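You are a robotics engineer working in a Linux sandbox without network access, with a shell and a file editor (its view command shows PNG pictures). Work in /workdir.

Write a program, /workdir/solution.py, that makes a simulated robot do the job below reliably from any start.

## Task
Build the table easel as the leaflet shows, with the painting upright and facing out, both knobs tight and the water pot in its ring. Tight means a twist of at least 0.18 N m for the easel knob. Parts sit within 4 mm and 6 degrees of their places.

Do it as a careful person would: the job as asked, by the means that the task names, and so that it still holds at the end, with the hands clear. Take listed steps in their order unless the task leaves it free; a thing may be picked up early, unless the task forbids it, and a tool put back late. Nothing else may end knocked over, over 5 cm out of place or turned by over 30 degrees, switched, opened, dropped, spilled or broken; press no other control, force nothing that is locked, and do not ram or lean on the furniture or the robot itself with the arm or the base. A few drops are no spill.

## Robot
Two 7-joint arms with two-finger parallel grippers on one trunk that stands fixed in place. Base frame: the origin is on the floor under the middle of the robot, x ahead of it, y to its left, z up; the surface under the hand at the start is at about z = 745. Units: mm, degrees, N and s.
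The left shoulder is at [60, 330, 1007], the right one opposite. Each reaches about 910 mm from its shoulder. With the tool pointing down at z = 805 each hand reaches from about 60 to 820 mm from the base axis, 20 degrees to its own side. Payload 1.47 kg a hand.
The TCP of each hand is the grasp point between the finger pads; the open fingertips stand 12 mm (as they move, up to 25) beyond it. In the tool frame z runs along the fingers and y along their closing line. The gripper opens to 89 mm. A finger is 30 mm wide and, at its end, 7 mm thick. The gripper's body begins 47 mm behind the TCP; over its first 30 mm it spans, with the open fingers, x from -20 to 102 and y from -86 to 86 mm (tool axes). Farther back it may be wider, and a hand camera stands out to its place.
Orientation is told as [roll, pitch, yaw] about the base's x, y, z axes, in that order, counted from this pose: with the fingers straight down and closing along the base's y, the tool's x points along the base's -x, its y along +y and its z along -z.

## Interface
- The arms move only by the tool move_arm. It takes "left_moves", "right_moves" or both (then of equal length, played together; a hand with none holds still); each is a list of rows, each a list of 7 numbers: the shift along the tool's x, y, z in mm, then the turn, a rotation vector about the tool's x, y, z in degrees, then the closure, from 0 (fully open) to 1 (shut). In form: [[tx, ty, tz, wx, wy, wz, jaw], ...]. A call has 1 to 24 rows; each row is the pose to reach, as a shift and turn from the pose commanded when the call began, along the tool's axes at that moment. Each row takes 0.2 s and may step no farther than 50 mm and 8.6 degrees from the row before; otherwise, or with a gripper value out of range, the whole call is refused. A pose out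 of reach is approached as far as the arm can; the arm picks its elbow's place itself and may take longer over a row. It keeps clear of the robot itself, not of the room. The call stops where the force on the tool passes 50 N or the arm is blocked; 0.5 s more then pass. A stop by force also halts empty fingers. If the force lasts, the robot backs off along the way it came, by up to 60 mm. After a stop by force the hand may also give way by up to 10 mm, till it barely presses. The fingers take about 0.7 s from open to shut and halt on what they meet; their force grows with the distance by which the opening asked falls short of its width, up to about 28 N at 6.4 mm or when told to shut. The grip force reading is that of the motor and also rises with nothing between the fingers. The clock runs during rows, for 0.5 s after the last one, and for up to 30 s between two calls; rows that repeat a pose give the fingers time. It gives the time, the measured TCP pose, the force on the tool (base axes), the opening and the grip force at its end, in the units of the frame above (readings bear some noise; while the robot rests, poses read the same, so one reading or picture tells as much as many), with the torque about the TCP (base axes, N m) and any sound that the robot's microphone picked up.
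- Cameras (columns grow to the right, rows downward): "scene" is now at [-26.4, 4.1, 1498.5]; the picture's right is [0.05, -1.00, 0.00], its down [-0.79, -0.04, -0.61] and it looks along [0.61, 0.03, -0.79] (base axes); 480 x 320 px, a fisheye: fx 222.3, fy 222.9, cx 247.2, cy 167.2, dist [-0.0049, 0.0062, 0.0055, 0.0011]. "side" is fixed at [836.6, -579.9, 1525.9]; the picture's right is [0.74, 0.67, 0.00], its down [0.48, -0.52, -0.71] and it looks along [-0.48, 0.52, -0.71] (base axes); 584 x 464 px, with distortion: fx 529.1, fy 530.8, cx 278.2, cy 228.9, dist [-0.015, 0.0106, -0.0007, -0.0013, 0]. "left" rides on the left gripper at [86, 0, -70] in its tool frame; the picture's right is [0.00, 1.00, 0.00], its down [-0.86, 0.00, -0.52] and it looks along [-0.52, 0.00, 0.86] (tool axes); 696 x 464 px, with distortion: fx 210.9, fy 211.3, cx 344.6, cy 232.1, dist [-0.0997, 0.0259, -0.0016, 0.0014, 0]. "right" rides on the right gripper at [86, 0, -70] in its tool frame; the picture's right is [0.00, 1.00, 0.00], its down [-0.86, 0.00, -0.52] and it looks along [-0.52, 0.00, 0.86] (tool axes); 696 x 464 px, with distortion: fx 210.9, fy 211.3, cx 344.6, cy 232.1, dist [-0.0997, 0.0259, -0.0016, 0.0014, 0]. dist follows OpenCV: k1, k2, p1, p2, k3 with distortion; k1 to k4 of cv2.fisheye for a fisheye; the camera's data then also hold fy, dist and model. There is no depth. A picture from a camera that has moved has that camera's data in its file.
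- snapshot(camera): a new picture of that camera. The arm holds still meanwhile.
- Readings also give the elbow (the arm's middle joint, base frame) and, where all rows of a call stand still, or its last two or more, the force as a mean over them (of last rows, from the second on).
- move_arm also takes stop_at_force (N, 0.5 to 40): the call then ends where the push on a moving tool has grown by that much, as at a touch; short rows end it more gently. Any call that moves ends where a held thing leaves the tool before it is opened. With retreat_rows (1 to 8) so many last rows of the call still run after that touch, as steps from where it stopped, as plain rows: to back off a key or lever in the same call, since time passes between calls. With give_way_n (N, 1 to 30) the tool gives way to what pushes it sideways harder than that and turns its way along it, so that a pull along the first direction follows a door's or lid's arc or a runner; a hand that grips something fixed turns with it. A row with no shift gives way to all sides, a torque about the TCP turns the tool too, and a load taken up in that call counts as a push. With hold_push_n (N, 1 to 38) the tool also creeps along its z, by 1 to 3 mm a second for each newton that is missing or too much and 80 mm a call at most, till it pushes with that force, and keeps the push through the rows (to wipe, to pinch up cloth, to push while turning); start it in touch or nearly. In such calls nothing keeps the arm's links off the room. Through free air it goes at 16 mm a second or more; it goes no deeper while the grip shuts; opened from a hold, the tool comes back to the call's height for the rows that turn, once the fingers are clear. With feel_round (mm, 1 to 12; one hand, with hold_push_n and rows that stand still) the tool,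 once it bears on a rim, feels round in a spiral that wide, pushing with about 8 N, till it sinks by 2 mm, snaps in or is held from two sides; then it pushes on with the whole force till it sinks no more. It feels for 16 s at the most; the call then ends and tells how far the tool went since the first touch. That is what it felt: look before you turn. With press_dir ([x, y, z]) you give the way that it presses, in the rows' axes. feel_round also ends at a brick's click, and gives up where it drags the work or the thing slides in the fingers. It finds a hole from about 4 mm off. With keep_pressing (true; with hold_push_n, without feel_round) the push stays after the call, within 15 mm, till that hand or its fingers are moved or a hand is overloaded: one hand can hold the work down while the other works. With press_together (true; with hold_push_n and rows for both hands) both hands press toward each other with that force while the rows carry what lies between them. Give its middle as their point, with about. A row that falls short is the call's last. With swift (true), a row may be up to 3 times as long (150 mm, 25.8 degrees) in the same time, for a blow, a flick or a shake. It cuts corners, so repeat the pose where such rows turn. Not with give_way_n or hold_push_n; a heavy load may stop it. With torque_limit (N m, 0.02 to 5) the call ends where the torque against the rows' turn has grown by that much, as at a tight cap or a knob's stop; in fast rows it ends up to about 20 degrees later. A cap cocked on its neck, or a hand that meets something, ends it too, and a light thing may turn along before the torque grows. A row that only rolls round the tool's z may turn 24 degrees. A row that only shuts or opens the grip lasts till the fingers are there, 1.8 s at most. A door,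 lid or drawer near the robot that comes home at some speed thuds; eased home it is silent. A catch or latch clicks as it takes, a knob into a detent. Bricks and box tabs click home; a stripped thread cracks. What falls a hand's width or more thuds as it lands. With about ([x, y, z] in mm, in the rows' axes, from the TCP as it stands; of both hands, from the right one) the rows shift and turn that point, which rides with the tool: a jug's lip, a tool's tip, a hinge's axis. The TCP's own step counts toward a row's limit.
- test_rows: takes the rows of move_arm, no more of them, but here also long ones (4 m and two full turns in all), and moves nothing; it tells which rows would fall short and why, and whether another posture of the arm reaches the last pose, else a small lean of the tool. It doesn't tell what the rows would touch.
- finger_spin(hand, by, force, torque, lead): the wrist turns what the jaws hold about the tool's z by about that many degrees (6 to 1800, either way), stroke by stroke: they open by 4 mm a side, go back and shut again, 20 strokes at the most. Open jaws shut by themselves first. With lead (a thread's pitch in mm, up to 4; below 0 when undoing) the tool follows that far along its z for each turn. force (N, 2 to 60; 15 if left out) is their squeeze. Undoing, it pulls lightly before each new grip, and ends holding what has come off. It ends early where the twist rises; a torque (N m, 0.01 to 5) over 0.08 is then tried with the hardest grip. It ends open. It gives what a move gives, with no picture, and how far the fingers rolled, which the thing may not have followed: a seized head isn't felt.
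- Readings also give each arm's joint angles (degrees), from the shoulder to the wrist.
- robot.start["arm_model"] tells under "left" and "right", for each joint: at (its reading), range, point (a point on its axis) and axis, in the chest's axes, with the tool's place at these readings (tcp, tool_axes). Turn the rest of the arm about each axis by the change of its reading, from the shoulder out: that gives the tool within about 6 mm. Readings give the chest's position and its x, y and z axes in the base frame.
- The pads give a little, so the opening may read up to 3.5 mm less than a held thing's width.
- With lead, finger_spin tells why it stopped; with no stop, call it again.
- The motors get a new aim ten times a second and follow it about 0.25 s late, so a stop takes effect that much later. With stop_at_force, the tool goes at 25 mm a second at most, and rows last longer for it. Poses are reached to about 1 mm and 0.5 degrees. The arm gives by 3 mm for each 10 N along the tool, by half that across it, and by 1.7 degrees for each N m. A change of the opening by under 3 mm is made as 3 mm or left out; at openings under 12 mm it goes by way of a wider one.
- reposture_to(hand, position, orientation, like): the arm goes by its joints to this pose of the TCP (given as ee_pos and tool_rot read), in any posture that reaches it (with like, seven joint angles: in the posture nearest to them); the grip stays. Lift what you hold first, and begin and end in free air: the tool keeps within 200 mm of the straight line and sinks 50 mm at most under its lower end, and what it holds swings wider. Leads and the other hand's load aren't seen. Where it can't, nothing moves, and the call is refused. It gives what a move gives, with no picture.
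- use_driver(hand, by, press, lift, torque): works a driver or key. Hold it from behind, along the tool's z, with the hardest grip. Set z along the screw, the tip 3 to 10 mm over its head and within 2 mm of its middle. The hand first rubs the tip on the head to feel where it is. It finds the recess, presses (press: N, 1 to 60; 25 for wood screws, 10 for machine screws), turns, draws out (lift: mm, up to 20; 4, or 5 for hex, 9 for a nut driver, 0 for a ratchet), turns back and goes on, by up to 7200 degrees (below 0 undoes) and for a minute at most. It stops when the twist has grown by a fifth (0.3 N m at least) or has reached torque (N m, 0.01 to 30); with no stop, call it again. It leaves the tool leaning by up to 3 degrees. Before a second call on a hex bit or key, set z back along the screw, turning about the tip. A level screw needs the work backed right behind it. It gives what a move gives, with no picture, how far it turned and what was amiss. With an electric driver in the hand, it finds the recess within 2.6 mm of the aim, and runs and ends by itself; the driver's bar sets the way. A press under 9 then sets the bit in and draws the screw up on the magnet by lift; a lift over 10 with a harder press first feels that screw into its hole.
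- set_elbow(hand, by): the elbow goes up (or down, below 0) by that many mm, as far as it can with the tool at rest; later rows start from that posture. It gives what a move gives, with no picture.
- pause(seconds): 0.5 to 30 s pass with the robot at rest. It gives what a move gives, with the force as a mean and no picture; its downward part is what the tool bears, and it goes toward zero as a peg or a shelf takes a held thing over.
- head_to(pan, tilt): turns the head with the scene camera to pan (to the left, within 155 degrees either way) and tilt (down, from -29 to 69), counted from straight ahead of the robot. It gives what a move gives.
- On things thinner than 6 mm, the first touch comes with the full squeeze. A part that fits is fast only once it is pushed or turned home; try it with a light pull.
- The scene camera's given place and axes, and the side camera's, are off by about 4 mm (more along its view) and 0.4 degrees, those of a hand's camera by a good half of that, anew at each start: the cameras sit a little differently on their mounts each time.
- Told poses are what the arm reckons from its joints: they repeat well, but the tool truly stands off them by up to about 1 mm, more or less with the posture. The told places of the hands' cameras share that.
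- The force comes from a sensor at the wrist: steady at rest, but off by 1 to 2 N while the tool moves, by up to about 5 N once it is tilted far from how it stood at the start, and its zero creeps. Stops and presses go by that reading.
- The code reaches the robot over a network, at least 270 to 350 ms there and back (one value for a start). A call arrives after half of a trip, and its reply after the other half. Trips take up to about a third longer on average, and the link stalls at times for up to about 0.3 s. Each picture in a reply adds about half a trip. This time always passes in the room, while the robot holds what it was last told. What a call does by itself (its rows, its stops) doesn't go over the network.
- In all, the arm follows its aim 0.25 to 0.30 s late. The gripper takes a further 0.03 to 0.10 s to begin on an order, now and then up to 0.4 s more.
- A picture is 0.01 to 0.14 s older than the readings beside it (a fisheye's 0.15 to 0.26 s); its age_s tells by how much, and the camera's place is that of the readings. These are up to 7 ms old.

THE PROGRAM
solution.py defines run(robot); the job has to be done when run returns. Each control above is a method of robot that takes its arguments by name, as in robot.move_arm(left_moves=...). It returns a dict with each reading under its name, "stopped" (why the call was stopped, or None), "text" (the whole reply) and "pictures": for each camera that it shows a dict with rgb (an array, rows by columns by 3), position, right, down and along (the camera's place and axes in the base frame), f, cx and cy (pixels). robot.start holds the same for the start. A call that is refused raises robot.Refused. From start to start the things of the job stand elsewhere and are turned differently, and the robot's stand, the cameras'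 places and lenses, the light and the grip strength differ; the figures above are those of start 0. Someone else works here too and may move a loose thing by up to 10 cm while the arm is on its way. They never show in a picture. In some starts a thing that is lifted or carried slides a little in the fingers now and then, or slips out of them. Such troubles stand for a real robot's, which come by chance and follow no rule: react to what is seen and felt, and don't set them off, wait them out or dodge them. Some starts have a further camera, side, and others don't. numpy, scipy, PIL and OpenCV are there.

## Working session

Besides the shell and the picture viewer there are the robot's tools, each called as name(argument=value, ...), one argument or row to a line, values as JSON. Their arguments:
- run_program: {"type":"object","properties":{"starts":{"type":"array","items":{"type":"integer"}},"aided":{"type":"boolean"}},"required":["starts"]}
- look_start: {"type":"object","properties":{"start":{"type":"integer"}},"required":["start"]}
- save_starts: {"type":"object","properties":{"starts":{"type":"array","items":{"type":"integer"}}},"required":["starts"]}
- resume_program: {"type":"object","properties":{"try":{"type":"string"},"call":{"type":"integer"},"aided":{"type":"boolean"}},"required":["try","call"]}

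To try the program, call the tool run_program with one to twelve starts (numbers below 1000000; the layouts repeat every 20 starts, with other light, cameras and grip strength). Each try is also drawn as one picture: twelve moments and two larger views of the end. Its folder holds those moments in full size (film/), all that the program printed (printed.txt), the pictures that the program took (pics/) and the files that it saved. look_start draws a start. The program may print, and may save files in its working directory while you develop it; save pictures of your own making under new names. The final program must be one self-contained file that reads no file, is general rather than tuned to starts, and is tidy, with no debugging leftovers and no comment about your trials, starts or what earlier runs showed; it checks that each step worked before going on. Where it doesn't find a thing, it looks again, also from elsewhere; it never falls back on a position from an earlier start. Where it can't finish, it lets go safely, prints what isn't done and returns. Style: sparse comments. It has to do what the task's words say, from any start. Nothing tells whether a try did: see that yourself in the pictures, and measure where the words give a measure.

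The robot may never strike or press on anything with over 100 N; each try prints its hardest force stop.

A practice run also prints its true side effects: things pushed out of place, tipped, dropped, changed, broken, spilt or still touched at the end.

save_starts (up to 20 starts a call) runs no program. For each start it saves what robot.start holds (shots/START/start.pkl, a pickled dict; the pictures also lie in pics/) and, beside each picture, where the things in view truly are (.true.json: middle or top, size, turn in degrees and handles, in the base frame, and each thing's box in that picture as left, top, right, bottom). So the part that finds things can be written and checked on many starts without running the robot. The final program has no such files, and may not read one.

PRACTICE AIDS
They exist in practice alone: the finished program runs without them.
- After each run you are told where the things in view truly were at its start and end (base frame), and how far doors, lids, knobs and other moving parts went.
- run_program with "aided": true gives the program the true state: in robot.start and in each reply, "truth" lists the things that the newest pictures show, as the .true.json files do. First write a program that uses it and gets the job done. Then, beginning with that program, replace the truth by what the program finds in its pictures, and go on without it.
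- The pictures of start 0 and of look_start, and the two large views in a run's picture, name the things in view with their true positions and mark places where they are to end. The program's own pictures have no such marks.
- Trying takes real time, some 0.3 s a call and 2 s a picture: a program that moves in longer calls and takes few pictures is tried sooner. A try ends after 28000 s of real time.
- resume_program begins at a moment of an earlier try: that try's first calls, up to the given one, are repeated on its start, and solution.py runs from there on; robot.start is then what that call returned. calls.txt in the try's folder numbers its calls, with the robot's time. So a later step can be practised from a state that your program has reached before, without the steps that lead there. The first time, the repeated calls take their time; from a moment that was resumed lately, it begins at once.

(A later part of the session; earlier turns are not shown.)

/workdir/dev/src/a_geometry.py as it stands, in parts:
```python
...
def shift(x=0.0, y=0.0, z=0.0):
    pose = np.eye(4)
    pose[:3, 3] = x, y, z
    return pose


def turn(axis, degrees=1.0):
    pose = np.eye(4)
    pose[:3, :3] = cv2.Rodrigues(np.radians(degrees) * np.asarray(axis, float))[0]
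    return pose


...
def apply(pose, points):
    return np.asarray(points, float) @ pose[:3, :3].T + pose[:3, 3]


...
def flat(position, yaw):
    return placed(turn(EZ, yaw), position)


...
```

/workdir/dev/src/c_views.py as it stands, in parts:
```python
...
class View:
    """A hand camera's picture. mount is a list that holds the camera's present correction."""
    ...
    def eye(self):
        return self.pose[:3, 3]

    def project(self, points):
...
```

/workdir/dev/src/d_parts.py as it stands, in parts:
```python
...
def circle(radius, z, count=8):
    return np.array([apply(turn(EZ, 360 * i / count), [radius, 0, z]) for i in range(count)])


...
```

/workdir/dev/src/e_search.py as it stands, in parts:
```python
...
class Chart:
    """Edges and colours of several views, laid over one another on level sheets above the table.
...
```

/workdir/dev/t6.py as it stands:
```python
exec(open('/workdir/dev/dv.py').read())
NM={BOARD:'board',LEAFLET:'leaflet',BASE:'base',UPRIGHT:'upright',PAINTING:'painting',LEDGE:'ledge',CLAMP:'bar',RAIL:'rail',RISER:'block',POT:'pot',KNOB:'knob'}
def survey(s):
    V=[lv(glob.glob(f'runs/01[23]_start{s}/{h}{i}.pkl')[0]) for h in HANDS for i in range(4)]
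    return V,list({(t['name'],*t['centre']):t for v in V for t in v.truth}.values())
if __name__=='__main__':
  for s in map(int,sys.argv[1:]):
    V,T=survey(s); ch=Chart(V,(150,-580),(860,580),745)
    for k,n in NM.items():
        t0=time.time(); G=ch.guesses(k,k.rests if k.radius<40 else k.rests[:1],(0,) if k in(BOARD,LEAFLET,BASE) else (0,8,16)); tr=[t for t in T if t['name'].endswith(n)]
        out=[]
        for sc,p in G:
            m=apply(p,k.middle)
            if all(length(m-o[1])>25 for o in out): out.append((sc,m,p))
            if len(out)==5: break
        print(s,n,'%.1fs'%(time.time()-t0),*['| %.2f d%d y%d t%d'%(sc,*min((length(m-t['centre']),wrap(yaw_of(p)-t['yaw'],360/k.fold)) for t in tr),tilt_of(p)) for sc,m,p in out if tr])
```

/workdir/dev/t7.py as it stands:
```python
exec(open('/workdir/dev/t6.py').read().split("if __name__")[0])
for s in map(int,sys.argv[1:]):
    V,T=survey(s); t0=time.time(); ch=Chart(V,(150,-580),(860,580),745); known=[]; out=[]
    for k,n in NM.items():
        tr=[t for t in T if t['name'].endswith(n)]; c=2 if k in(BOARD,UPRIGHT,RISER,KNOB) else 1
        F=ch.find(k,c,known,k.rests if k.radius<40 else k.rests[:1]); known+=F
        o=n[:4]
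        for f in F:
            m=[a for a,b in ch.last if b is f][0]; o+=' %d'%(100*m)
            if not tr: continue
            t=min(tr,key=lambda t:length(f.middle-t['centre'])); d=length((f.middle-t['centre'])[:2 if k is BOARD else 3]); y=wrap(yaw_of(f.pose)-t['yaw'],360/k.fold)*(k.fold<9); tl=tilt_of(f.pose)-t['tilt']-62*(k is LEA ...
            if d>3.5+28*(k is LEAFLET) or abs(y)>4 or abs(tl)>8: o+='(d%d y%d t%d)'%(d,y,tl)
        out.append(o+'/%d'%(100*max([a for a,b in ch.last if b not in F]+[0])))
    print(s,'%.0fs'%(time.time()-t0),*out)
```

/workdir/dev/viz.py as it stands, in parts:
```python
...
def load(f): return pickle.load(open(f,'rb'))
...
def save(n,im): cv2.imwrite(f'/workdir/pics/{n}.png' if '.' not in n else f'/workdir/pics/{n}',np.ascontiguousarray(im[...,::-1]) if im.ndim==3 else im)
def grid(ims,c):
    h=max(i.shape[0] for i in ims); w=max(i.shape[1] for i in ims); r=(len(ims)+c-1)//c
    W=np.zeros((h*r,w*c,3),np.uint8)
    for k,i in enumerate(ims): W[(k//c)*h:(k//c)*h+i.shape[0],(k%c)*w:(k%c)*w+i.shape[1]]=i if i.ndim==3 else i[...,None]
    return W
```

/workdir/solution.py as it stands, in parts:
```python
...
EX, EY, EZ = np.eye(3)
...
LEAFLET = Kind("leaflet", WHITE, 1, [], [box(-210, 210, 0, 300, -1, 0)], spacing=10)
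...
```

View /workdir/pics/a.png

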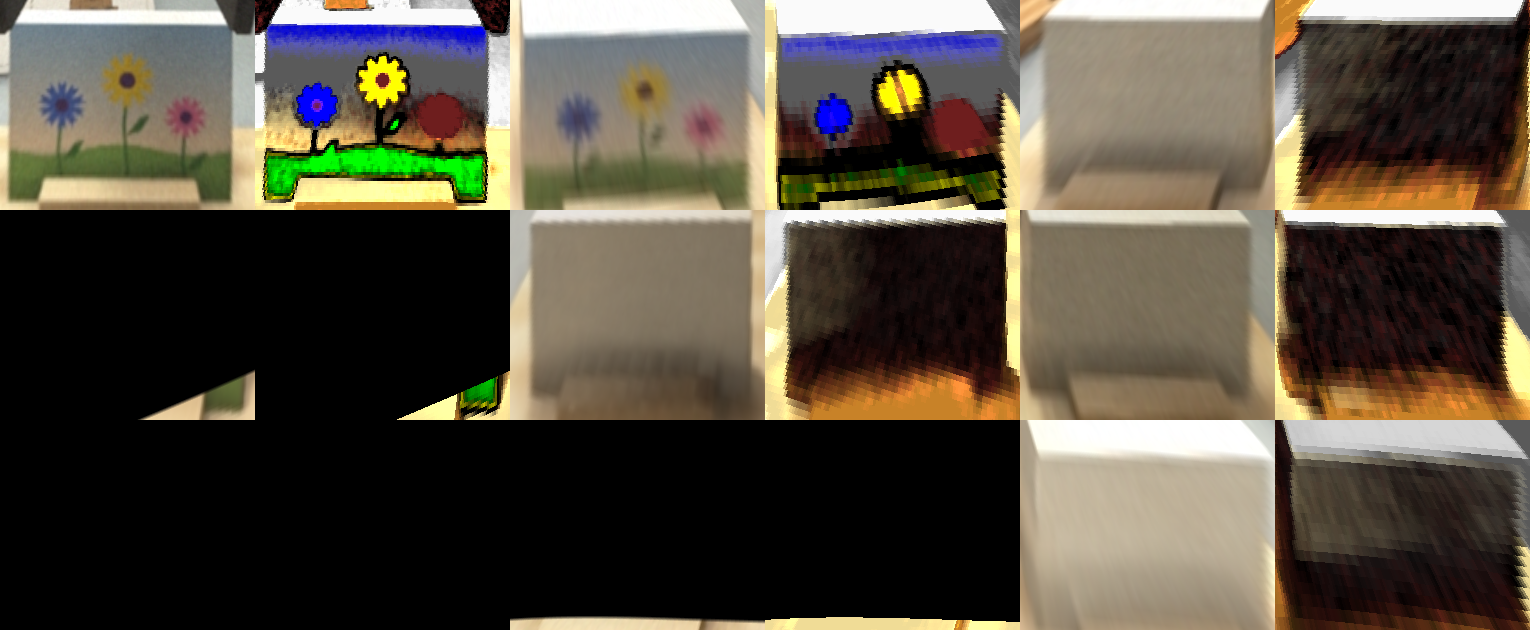

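```bash
cd /workdir
cat > dev/t5.py <<'E'
exec(open('/workdir/dev/t6.py').read().split("if __name__")[0])
ims=[]
for s in (16,6,7,13):
    V,T=survey(s); d=load(f'shots/{s}/start.pkl'); v=View(d['pictures']['left'],[np.eye(4)],'left')
    t=[t for t in T if 'leaf' in t['name']]; print(t)
    for v in (v,V[1]):
        im=v.rgb.copy()
        if t:
          for q in v.project(apply(flat(t[0]['centre'],t[0]['yaw'])@shift(0,-96,-133)@turn(EX,62),LEAFLET.points)): cv2.circle(im,tuple(map(int,q)),1,(255,0,0))
        ims.append(im[:400,50:650] if len(ims)%2==0 else im[:400,50:650])
save('a',cv2.resize(grid(ims,4),None,fx=.66,fy=.66,interpolation=cv2.INTER_AREA))
E
python3 dev/t5.py
```

```text
[{'name': 'easel leaflet', 'centre': [773.0, -57.0, 878.0], 'size': [420.0, 193.0, 265.0], 'yaw': -87.0, 'tilt': 0, 'foot_top_z': [745.0, 1010.0]}]
[{'name': 'easel leaflet', 'centre': [794.0, 77.0, 878.0], 'size': [420.0, 193.0, 265.0], 'yaw': -108.0, 'tilt': 0, 'foot_top_z': [745.0, 1010.0]}]
[{'name': 'easel leaflet', 'centre': [888.0, -36.0, 878.0], 'size': [420.0, 193.0, 265.0], 'yaw': -91.0, 'tilt': 0, 'foot_top_z': [745.0, 1010.0]}]
[{'name': 'easel leaflet', 'centre': [780.0, 165.0, 878.0], 'size': [420.0, 193.0, 265.0], 'yaw': -101.0, 'tilt': 0, 'foot_top_z': [745.0, 1010.0]}]
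```

View /workdir/pics/a.png

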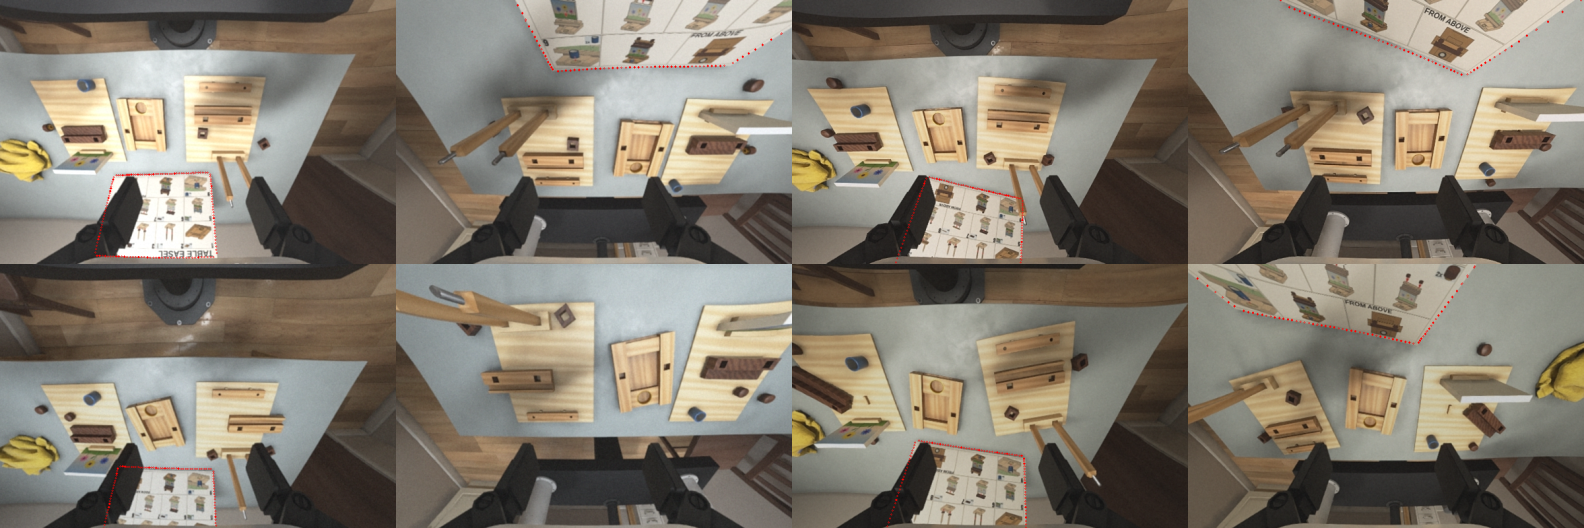

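```bash
cd /workdir; ls; ls dev dev/src
```

```text
__pycache__
dev
pics
runs
shots
solution.py
start0
tr.py
dev:
c_parts_old.py
dv.py
e1.py
e2.py
e3.py
e4.py
e5.py
e6.py
e7.py
e8.py
ex.py
lib0.py
meas.py
mk.sh
src
t1.py
t2.py
t3.py
t4.py
t5.py
t6.py
t7.py
viz.py

dev/src:
a_geometry.py
b_shapes.py
c_views.py
d_parts.py
e_search.py
```

```bash
cd /workdir/dev; cat src/a_geometry.py src/b_shapes.py src/c_views.py
```

```text
"""Builds the table easel: looks with the hand cameras, fits the parts by sight and by feel."""
import functools
import itertools

import cv2
import numpy as np
from scipy.spatial import KDTree
from scipy.spatial.transform import Rotation

HANDS = ("left", "right")
EX, EY, EZ = np.eye(3)


# ---------------------------------------------------------------- geometry (4 x 4 poses, mm, degrees)

def shift(x=0.0, y=0.0, z=0.0):
    pose = np.eye(4)
    pose[:3, 3] = x, y, z
    return pose


def turn(axis, degrees=1.0):
    pose = np.eye(4)
    pose[:3, :3] = cv2.Rodrigues(np.radians(degrees) * np.asarray(axis, float))[0]
    return pose


def inverse(pose):
    return np.linalg.inv(pose)


def apply(pose, points):
    return np.asarray(points, float) @ pose[:3, :3].T + pose[:3, 3]


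def placed(pose, position):
    pose = pose.copy()
    pose[:3, 3] = position
    return pose


def raised(pose, height):
    return shift(z=height) @ pose


def flat(position, yaw):
    return placed(turn(EZ, yaw), position)


def length(vectors):
    return np.sqrt(np.einsum("...i,...i", vectors, vectors))


def unit(vectors):
    return vectors / np.maximum(length(vectors), 1e-9)[..., None]


def wrap(angle, period=360.0):
    return (angle + period / 2) % period - period / 2


def heading(vector):
    return np.degrees(np.arctan2(vector[1], vector[0]))


def yaw_of(pose):
    return heading(pose[:3, 0])


def tilt_of(pose):
    return np.degrees(np.arccos(np.clip(pose[2, 2], -1, 1)))


def turn_vector(pose):
    return Rotation.from_matrix(pose[:3, :3]).as_rotvec(degrees=True)


def distance(a, b):
    return length(a[:3, 3] - b[:3, 3])


def angle_between(a, b):
    return length(turn_vector(inverse(a) @ b))


def blend(a, b, share):
    return placed(a @ turn(turn_vector(inverse(a) @ b), share), a[:3, 3] + share * (b[:3, 3] - a[:3, 3]))


def twist(step):
    return placed(turn(step[3:], np.degrees(1.0)), step[:3])


def untwist(pose):
    return np.r_[pose[:3, 3], np.radians(turn_vector(pose))]


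def aligning(a, b):
    """The least turn that takes direction a to direction b."""
    axis = np.cross(a, b)
    return turn(unit(axis), np.degrees(np.arctan2(length(axis), np.dot(a, b))))


def about(point, rotation):
    return shift(*point) @ rotation @ shift(*-np.asarray(point, float))


DOWN = turn(EY, 180)


def tool_pose(position, yaw, pitch=0.0):
    return flat(position, yaw) @ turn(EY, pitch) @ DOWN


# ---------------------------------------------------------------- shapes

def box(x0, x1, y0, y1, z0, z1):
    return np.array([[min(x0, x1), min(y0, y1), z0], [max(x0, x1), max(y0, y1), z1]], float)


def pierced(solid, *holes):
    """The boxes that are left of a box when the holes are cut out."""
    pieces = [solid]
    for hole in holes:
        rest = []
        for piece in pieces:
            if (piece[0] >= hole[1]).any() or (piece[1] <= hole[0]).any():
                rest.append(piece)
                continue
            piece = piece.copy()
            for axis, side in itertools.product((2, 1, 0), (0, 1)):
                if piece[0, axis] < hole[side, axis] < piece[1, axis]:
                    rest.append(piece.copy())
                    rest[-1][1 - side, axis] = piece[side, axis] = hole[side, axis]
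        pieces = rest
    return pieces


def square(x, y, size, z0=-99.0, z1=999.0):
    return box(x - size / 2, x + size / 2, y - size / 2, y + size / 2, z0, z1)


def inside(boxes, points):
    return ((points[:, None] > boxes[:, 0]) & (points[:, None] < boxes[:, 1])).all(2).any(1)


def crossing(boxes, points, eye):
    """Which of the sight lines from the points to the eye pass through a box."""
    ray = eye - points
    ray = np.where(np.abs(ray) < 1e-9, 1e-9, ray)
    near, far = 0, 1
    for axis in range(3):
        a, b = ((boxes[:, side, axis, None] - points[:, axis]) / ray[:, axis] for side in (0, 1))
        near, far = np.maximum(near, np.minimum(a, b)), np.minimum(far, np.maximum(a, b))
    return (near < far).any(0)


def lattice(boxes, step):
    """The middles of cells, about a step wide, that fill the boxes."""
    cells = []
    for low, high in boxes:
        counts = np.maximum(np.round((high - low) / step), 1).astype(int)
        cells.append(low + (np.indices(counts).reshape(3, -1).T + 0.5) / counts * (high - low))
    return np.concatenate(cells)


def gap_to(boxes, points):
    """How far each point lies outside the nearest of the boxes."""
    centres, halves = boxes.mean(1).T[..., None], np.ptp(boxes, axis=1).T[..., None] / 2
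    beyond = np.abs(points.T[:, None] - centres) - halves
    return (np.sqrt((np.maximum(beyond, 0) ** 2).sum(0)) + np.minimum(beyond.max(0), 0)).min(0)


class Shape:
    """Boxes, upright cylinders (x, y, radius, z0, z1) and flat rims (x, y, radius, z, facing up or down).

    The last cylinder may end in a dome of the given height. Fillers are boxes that show no edges.
    """

    def __init__(self, boxes=(), cylinders=(), rims=(), dome=0.0, fillers=(), spacing=3.0):
        self.boxes = np.array(boxes, float).reshape(-1, 2, 3)
        self.opaque = np.array(list(boxes) + list(fillers), float).reshape(-1, 2, 3)
        self.cylinders, self.dome, self.spacing = cylinders, dome, spacing
        self.hull = np.array(list(self.opaque) + [square(x, y, 2 * r, a, b) for x, y, r, a, b in cylinders])
        self.hull[-1, 1, 2] += dome
        self.bounds = np.array([self.hull[:, 0].min(0), self.hull[:, 1].max(0)])
        self.middle, self.radius = self.bounds.mean(0), length(np.ptp(self.bounds, axis=0)) / 2
        rims = list(rims) + [(x, y, r, z, up) for x, y, r, a, b in cylinders for z, up in ((a, -1), (b, 1))]
        rims = rims[:-1] if dome else rims
        edges = [self.box_edges(axis) for axis in range(3) if len(self.boxes)] + [self.rim(*rim) for rim in rims]
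        self.points, self.tangents, self.outward = (np.concatenate(part) for part in zip(*edges))

    def lowest(self, pose):
        """The height of the lowest point."""
        corners = [corner for piece in self.opaque for corner in itertools.product(*piece.T)]
        lowest = apply(pose, np.r_[self.points, np.reshape(corners, (-1, 3))])[:, 2].min()
        if self.dome and pose[2, 2] < 0:
            x, y, radius, _, z = self.cylinders[-1]
            lowest = min(lowest, apply(pose, [x, y, z])[2] - length(pose[2, :3] * [radius, radius, self.dome]))
        return lowest

    def box_edges(self, axis):
        u, v = (axis + 1) % 3, (axis + 2) % 3
        quarters = np.zeros((4, 3))
        quarters[:, [u, v]] = list(itertools.product((-1, 1), repeat=2))
        cuts = np.unique(self.boxes[:, :, axis])
        points, outward = [], []
        for line in sorted({(b[i, u], b[j, v]) for b in self.boxes for i in (0, 1) for j in (0, 1)}):
            probes = np.zeros((len(cuts) - 1, 3))
            probes[:, [u, v]], probes[:, axis] = line, (cuts[1:] + cuts[:-1]) / 2
            filled = np.array([inside(self.boxes, probes + 0.01 * q) for q in quarters]).T
            for pattern, run in itertools.groupby(range(len(probes)), lambda i: tuple(filled[i])):
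                run = list(run)
                start, end = cuts[run[0]], cuts[run[-1] + 1]
                if sum(pattern) % 2 and end - start > 3:
                    count = max(1, round((end - start) / self.spacing) - 1)
                    for along in np.linspace(start, end, count + 2)[1:-1]:
                        points.append(np.where(np.arange(3) == axis, along, probes[0]))
                        outward.append(-quarters[list(pattern)].sum(0))
        points = np.reshape(points, (-1, 3))
        return points, np.tile(np.eye(3)[axis], (len(points), 1)), np.reshape(outward, (-1, 3))

    def rim(self, x, y, radius, z, up):
        angles = np.linspace(0, 2 * np.pi, max(12, int(2 * np.pi * radius / self.spacing)), endpoint=False)
        radial = np.c_[np.cos(angles), np.sin(angles), 0 * angles]
        return [x, y, z] + radius * radial, np.cross(EZ, radial), radial + up * EZ

    def hides(self, points, eye, margin=0.0):
        hidden = crossing(self.opaque + [[-margin], [margin]], points, eye)
        ray = eye - points
        ray[np.abs(ray) < 1e-9] = 1e-9
        for x, y, radius, z0, z1 in self.cylinders:
            offset = points[:, :2] - [x, y]
            a, b = (ray[:, :2] ** 2).sum(1), (ray[:, :2] * offset).sum(1)
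            root = np.sqrt(np.maximum(b * b - a * ((offset ** 2).sum(1) - (radius + margin) ** 2), 0))
            ends = np.sort((np.array([[z0 - margin], [z1 + margin]]) - points[:, 2]) / ray[:, 2], axis=0)
            near, far = np.maximum((-b - root) / a, ends[0]), np.minimum((-b + root) / a, ends[1])
            hidden |= (near < far) & (far > 0) & (near < 1)
        return hidden

    def outline(self, eye):
        """Points and tangents of the edges that show from the eye."""
        parts = [(self.points, self.tangents, self.outward)]
        for x, y, radius, z0, z1 in self.cylinders:
            toward = (eye - [x, y, 0]) * [1, 1, 0]
            cosine = radius / max(length(toward), 1e-6)
            if cosine < 0.9:
                heights = np.linspace(z0, z1, max(3, round((z1 - z0) / self.spacing) + 1))[1:-1]
                for side in (-1, 1):
                    radial = cosine * unit(toward) + side * np.sqrt(1 - cosine ** 2) * np.cross(EZ, unit(toward))
                    points = [x, y, 0] + radius * radial + heights[:, None] * EZ
                    parts.append((points, 0 * points + EZ, 0 * points + radial))
        if self.dome:
            parts.append(self.dome_outline(eye))
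        points, tangents, outward = (np.concatenate(part) for part in zip(*parts))
        shown = ~self.hides(points + 0.05 * outward, eye)
        return points[shown], tangents[shown]

    def dome_outline(self, eye):
        x, y, radius, _, z = self.cylinders[-1]
        scale = np.array([radius, radius, self.dome])
        toward = (eye - [x, y, z]) / scale
        depth = min(1 / length(toward), 0.9)
        circle, tangents, _ = self.rim(0, 0, radius, 0, 0)
        facing = aligning(EZ, unit(toward))
        radial = apply(facing, circle / radius * np.sqrt(1 - depth ** 2) + depth * EZ)
        upper = radial[:, 2] > 0
        return ([x, y, z] + radial * scale)[upper], unit(apply(facing, tangents) * scale)[upper], radial[upper]


# ---------------------------------------------------------------- pictures and edge fitting

OAK, WALNUT, PALE, GREY, WHITE, BLUE, YELLOW, GREEN = range(8)


def ramp(values, start, end):
    return np.clip((values - start) / (end - start), 0, 1)


class View:
    """A hand camera's picture. mount is a list that holds the camera's present correction."""

    def __init__(self, picture, mount, hand=None):
        self.hand, self.mount, self.rgb = hand, mount, picture["rgb"]
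        self.told = placed(np.eye(4), picture["position"])
        axes = np.column_stack([picture[name] for name in ("right", "down", "along")])
        self.told[:3, :3] = Rotation.from_matrix(axes).as_matrix()
        self.focal = np.array([picture["f"], picture.get("fy", picture["f"])])
        self.centre = np.array([picture["cx"], picture["cy"]])
        self.dist = np.array(picture.get("dist", np.zeros(5)), float)
        self.image = cv2.GaussianBlur(64 * self.rgb.astype(np.uint16), (0, 0), 0.6)
        self.nudge = np.eye(4)
        self.blockers = []

    @property
    def pose(self):
        return self.told @ self.mount[0] @ self.nudge

    @property
    def eye(self):
        return self.pose[:3, 3]

    def project(self, points):
        local = apply(inverse(self.pose), points)
        depth = np.maximum(local[..., 2], 1e-3)
        x, y = local[..., 0] / depth, local[..., 1] / depth
        k1, k2, p1, p2, k3 = self.dist
        r2 = np.minimum(x * x + y * y, 25)
        scale = 1 + r2 * (k1 + r2 * (k2 + r2 * k3))
        bent = [x * scale + 2 * p1 * x * y + p2 * (r2 + 2 * x * x), y * scale + p1 * (r2 + 2 * y * y) + 2 * p2 * x * y]
        return np.clip(self.centre + self.focal * np.stack(bent, -1), -9000, 9000)

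    def rays(self, pixels):
        bent = (np.reshape(pixels, (-1, 1, 2)) - self.centre) / self.focal
        straight = cv2.undistortPointsIter(bent, np.eye(3), self.dist, None, None, (cv2.TERM_CRITERIA_COUNT, 20, 0))
        return unit(np.c_[straight[:, 0], np.ones(len(bent))]) @ self.pose[:3, :3].T

    def at_height(self, pixels, z):
        rays = self.rays(pixels)
        return self.eye + rays * ((z - self.eye[2]) / rays[:, 2:])

    def sample(self, pixels):
        grid = np.asarray(pixels, np.float32).reshape(len(pixels), -1, 2)
        values = cv2.remap(self.image, grid, None, cv2.INTER_CUBIC, borderMode=cv2.BORDER_REPLICATE)
        return values.reshape(*pixels.shape[:-1], 3) / np.float32(64)

    def shows(self, points, others=()):
        pixels = self.project(points)
        shown = ((pixels > 4) & (pixels < np.array(self.rgb.shape[1::-1]) - 5)).all(-1)
        for shape, pose, margin in self.blockers + [(shape, pose, 1.0) for shape, pose in others]:
            back = inverse(pose)
            shown[shown] = ~shape.hides(apply(back, points[shown]), apply(back, self.eye), margin)
        return shown

    def tones(self):
        """The logarithm of the colours, counted from the table's grey."""
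        pixels = self.image[:len(self.image) // 2:4, ::4].reshape(-1, 3) / 64
        brightness, saturation = pixels.mean(1), np.ptp(pixels, axis=1) / (pixels.max(1) + 1)
        bright = brightness >= 0.5 * np.percentile(brightness, 90)
        saturation[pixels.max(1) > 250] += 0.2
        grey = np.median(pixels[bright & (saturation <= np.percentile(saturation[bright], 30))], axis=0)
        return np.log((self.image / np.float32(64) + 3) / np.float32(grey + 3)).astype(np.float16)

    def colours(self):
        """How well each pixel matches each of the colours from OAK to GREEN, from 0 to 255."""
        red, green, blue = cv2.split(self.tones.astype(np.float32))
        light, warm, sunny = (red + green + blue) / 3, red - green, green - blue
        plain = ramp(np.abs(warm), 0.12, 0.06) * ramp(np.abs(sunny), 0.14, 0.07)
        return cv2.merge([cv2.convertScaleAbs(match, alpha=255) for match in (
            ramp(warm, 0.1, 0.2) * ramp(sunny, 0.12, 0.22) * ramp(sunny, 0.65, 0.5),
            ramp(warm, 0.06, 0.14) * ramp(light, -0.05, -0.3) * ramp(warm - sunny, -0.06, 0.03),
            ramp(sunny, 0.04, 0.12) * ramp(light, -0.25, 0) * ramp(warm, 0.22, 0.16) * ramp(sunny, 0.5, 0.35),
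            plain * ramp(light, -0.7, -0.4),
            plain * ramp(light, 0, 0.2),
            ramp(blue - red, 0.05, 0.25),
            ramp(sunny, 0.4, 0.6) * ramp(warm, -0.08, -0.02),
            ramp(warm, 0.03, -0.05) * ramp(sunny, 0.15, 0.3))])

    def match(self, colour, points):
        """How well the picture matches the colour at those of the points that it shows."""
        columns, rows = np.round(self.project(points[self.shows(points)])).astype(int).T
        return self.colours[rows, columns, colour] / 255


class Edges:
    """Where a view shows edges near the outline of a shape at a pose."""

    def __init__(self, view, shape, pose, reach, others=(), keep=None):
        points, tangents = shape.outline(apply(inverse(pose), view.eye))
        shown = view.shows(apply(pose, points), others)
        points, tangents = points[shown], tangents[shown]
        pixels = view.project(apply(pose, points))
        along = view.project(apply(pose, points + tangents)) - pixels
        normals = unit(along)[:, ::-1] * [1, -1]
        stretch = np.maximum(0.6 * shape.spacing * length(along), 1.0)
        pairs = KDTree(pixels).query_pairs(2 * reach + 5, output_type="ndarray")
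        i, j = np.r_[pairs, pairs[:, ::-1]].T
        across = ((pixels[j] - pixels[i]) * normals[i]).sum(1)
        beside = ((np.abs(((pixels[j] - pixels[i]) * unit(along)[i]).sum(1)) < stretch[j])
                  & (np.abs((normals[i] * normals[j]).sum(1)) > 0.8)
                  & (length(np.cross(points[j] - points[i], tangents[i])) > 1.4))
        above, below = room = np.full((2, len(points)), 99.0)
        np.minimum.at(room, ((across[beside] < 0).astype(int), i[beside]), np.abs(across[beside]))
        chosen = (np.maximum(above, below) > 2.5) & (True if keep is None else keep(points))
        self.view, self.points, self.normals = view, points[chosen], normals[chosen]
        self.weights = (np.clip(shape.spacing * length(along) / 3, 0, 1)
                        * np.clip(np.minimum(above, below) / 3.5, 0.4, 1) ** 3)[chosen]
        self.found, self.offsets, self.strength = pixels[chosen], np.zeros(chosen.sum()), np.zeros(chosen.sum())
        if chosen.any():
            self.search(reach, above[chosen], below[chosen])

    def search(self, reach, above, below):
        steps = np.arange(-np.ceil(reach) - 1.5, np.ceil(reach) + 1.6, 0.5)
        sideways = self.normals[:, ::-1] * [1, -1]
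        grid = (self.found[:, None, None] + steps[:, None, None] * self.normals[:, None, None]
                + np.array([-1.3, 0, 1.3])[:, None] * sideways[:, None, None])
        colours = self.view.sample(grid)
        profile = colours.mean(2)
        change = profile[:, 2:] - profile[:, :-2]
        level = np.maximum(profile[:, 2:] + profile[:, :-2], 0) / 2 + 12
        tint = change - level * (change.sum(2) / level.sum(2))[..., None]
        slope = np.sqrt((change ** 2).mean(2) + 6 * (tint ** 2).mean(2))
        slant = np.sqrt(((colours[:, 2:-2, 2] - colours[:, 2:-2, 0]) ** 2).mean(2)) / 2.6
        before, here, after, steps = slope[:, :-2], slope[:, 1:-1], slope[:, 2:], steps[2:-2]
        contrast = np.maximum(here - slant - 0.7, 0) / (level[:, 1:-1].mean(2) + 20)
        strength = contrast ** 2 / (contrast ** 2 + 0.04 ** 2) * ((here >= before) & (here > after))
        own = (steps < np.maximum(0.6 * above, 1.5)[:, None]) & (-steps < np.maximum(0.6 * below, 1.5)[:, None])
        merit = strength * contrast ** 0.3 * np.exp(-(steps / reach) ** 2) * np.where(own, 1, 0.4)
        best = np.arange(len(merit)), merit.argmax(1)
        bend = np.minimum(before[best] - 2 * here[best] + after[best], -1e-6)
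        self.offsets = steps[best[1]] + np.clip(0.25 * (before[best] - after[best]) / bend, -0.3, 0.3)
        self.strength = strength[best]
        self.found = self.found + self.offsets[:, None] * self.normals

    def misses(self, pose):
        """How far each found edge lies from its place (pixels), and how that changes with a shift of its point."""
        world = apply(pose, self.points)
        pixels = self.view.project(world)
        gradient = ((self.view.project(world[:, None] + 0.1 * np.eye(3)) - pixels[:, None]) * self.normals[:, None])
        return ((self.found - pixels) * self.normals).sum(1), world, gradient.sum(2) * 10


def leverage(pose, points, gradient):
    """Gradients by a shift of the points, turned into gradients by a twist of the pose."""
    rotation = pose[:3, :3]
    return np.c_[gradient @ rotation, np.cross(points - pose[:3, 3], gradient) @ rotation]


def slack(mm, degrees):
    return np.r_[np.broadcast_to(mm, 3), np.radians(np.broadcast_to(degrees, 3))]


LOOSE, RESTING, EDGE_NOISE = slack(20, 20), slack([20, 20, 1], [0.5, 0.5, 20]), 1.0


def fit(shape, pose, views, freedom=LOOSE, reaches=(6, 4, 2.5, 1.5), others=(), keep=None):
    """Moves the pose, as far as its freedom lets it, till the outline lies on edges in the views."""
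    prior = pose
    for reach in reaches:
        found = [Edges(view, shape, pose, reach, others, keep) for view in views]
        for _ in range(3):
            normal, pull = np.diag(freedom ** -2.0), -untwist(inverse(prior) @ pose) / freedom ** 2
            for edges in found:
                miss, world, gradient = edges.misses(pose)
                rows = leverage(pose, world, gradient)
                weights = edges.weights * edges.strength / (1 + (miss / (0.4 * reach)) ** 2) ** 2 / EDGE_NOISE ** 2
                normal, pull = normal + rows.T @ (weights[:, None] * rows), pull + rows.T @ (weights * miss)
            pose = pose @ twist(np.linalg.solve(normal, pull))
    return pose


def agreement(shape, pose, views, others=(), keep=None):
    """The share of the outline that the views bear out, and how much of it they show."""
    found = [Edges(view, shape, pose, 2, others, keep) for view in views]
    hits = sum((edges.weights * edges.strength * np.exp(-(edges.offsets / 1.2) ** 2)).sum() for edges in found)
    shown = sum(edges.weights.sum() for edges in found)
    return hits / (shown + 1.5), shown
```

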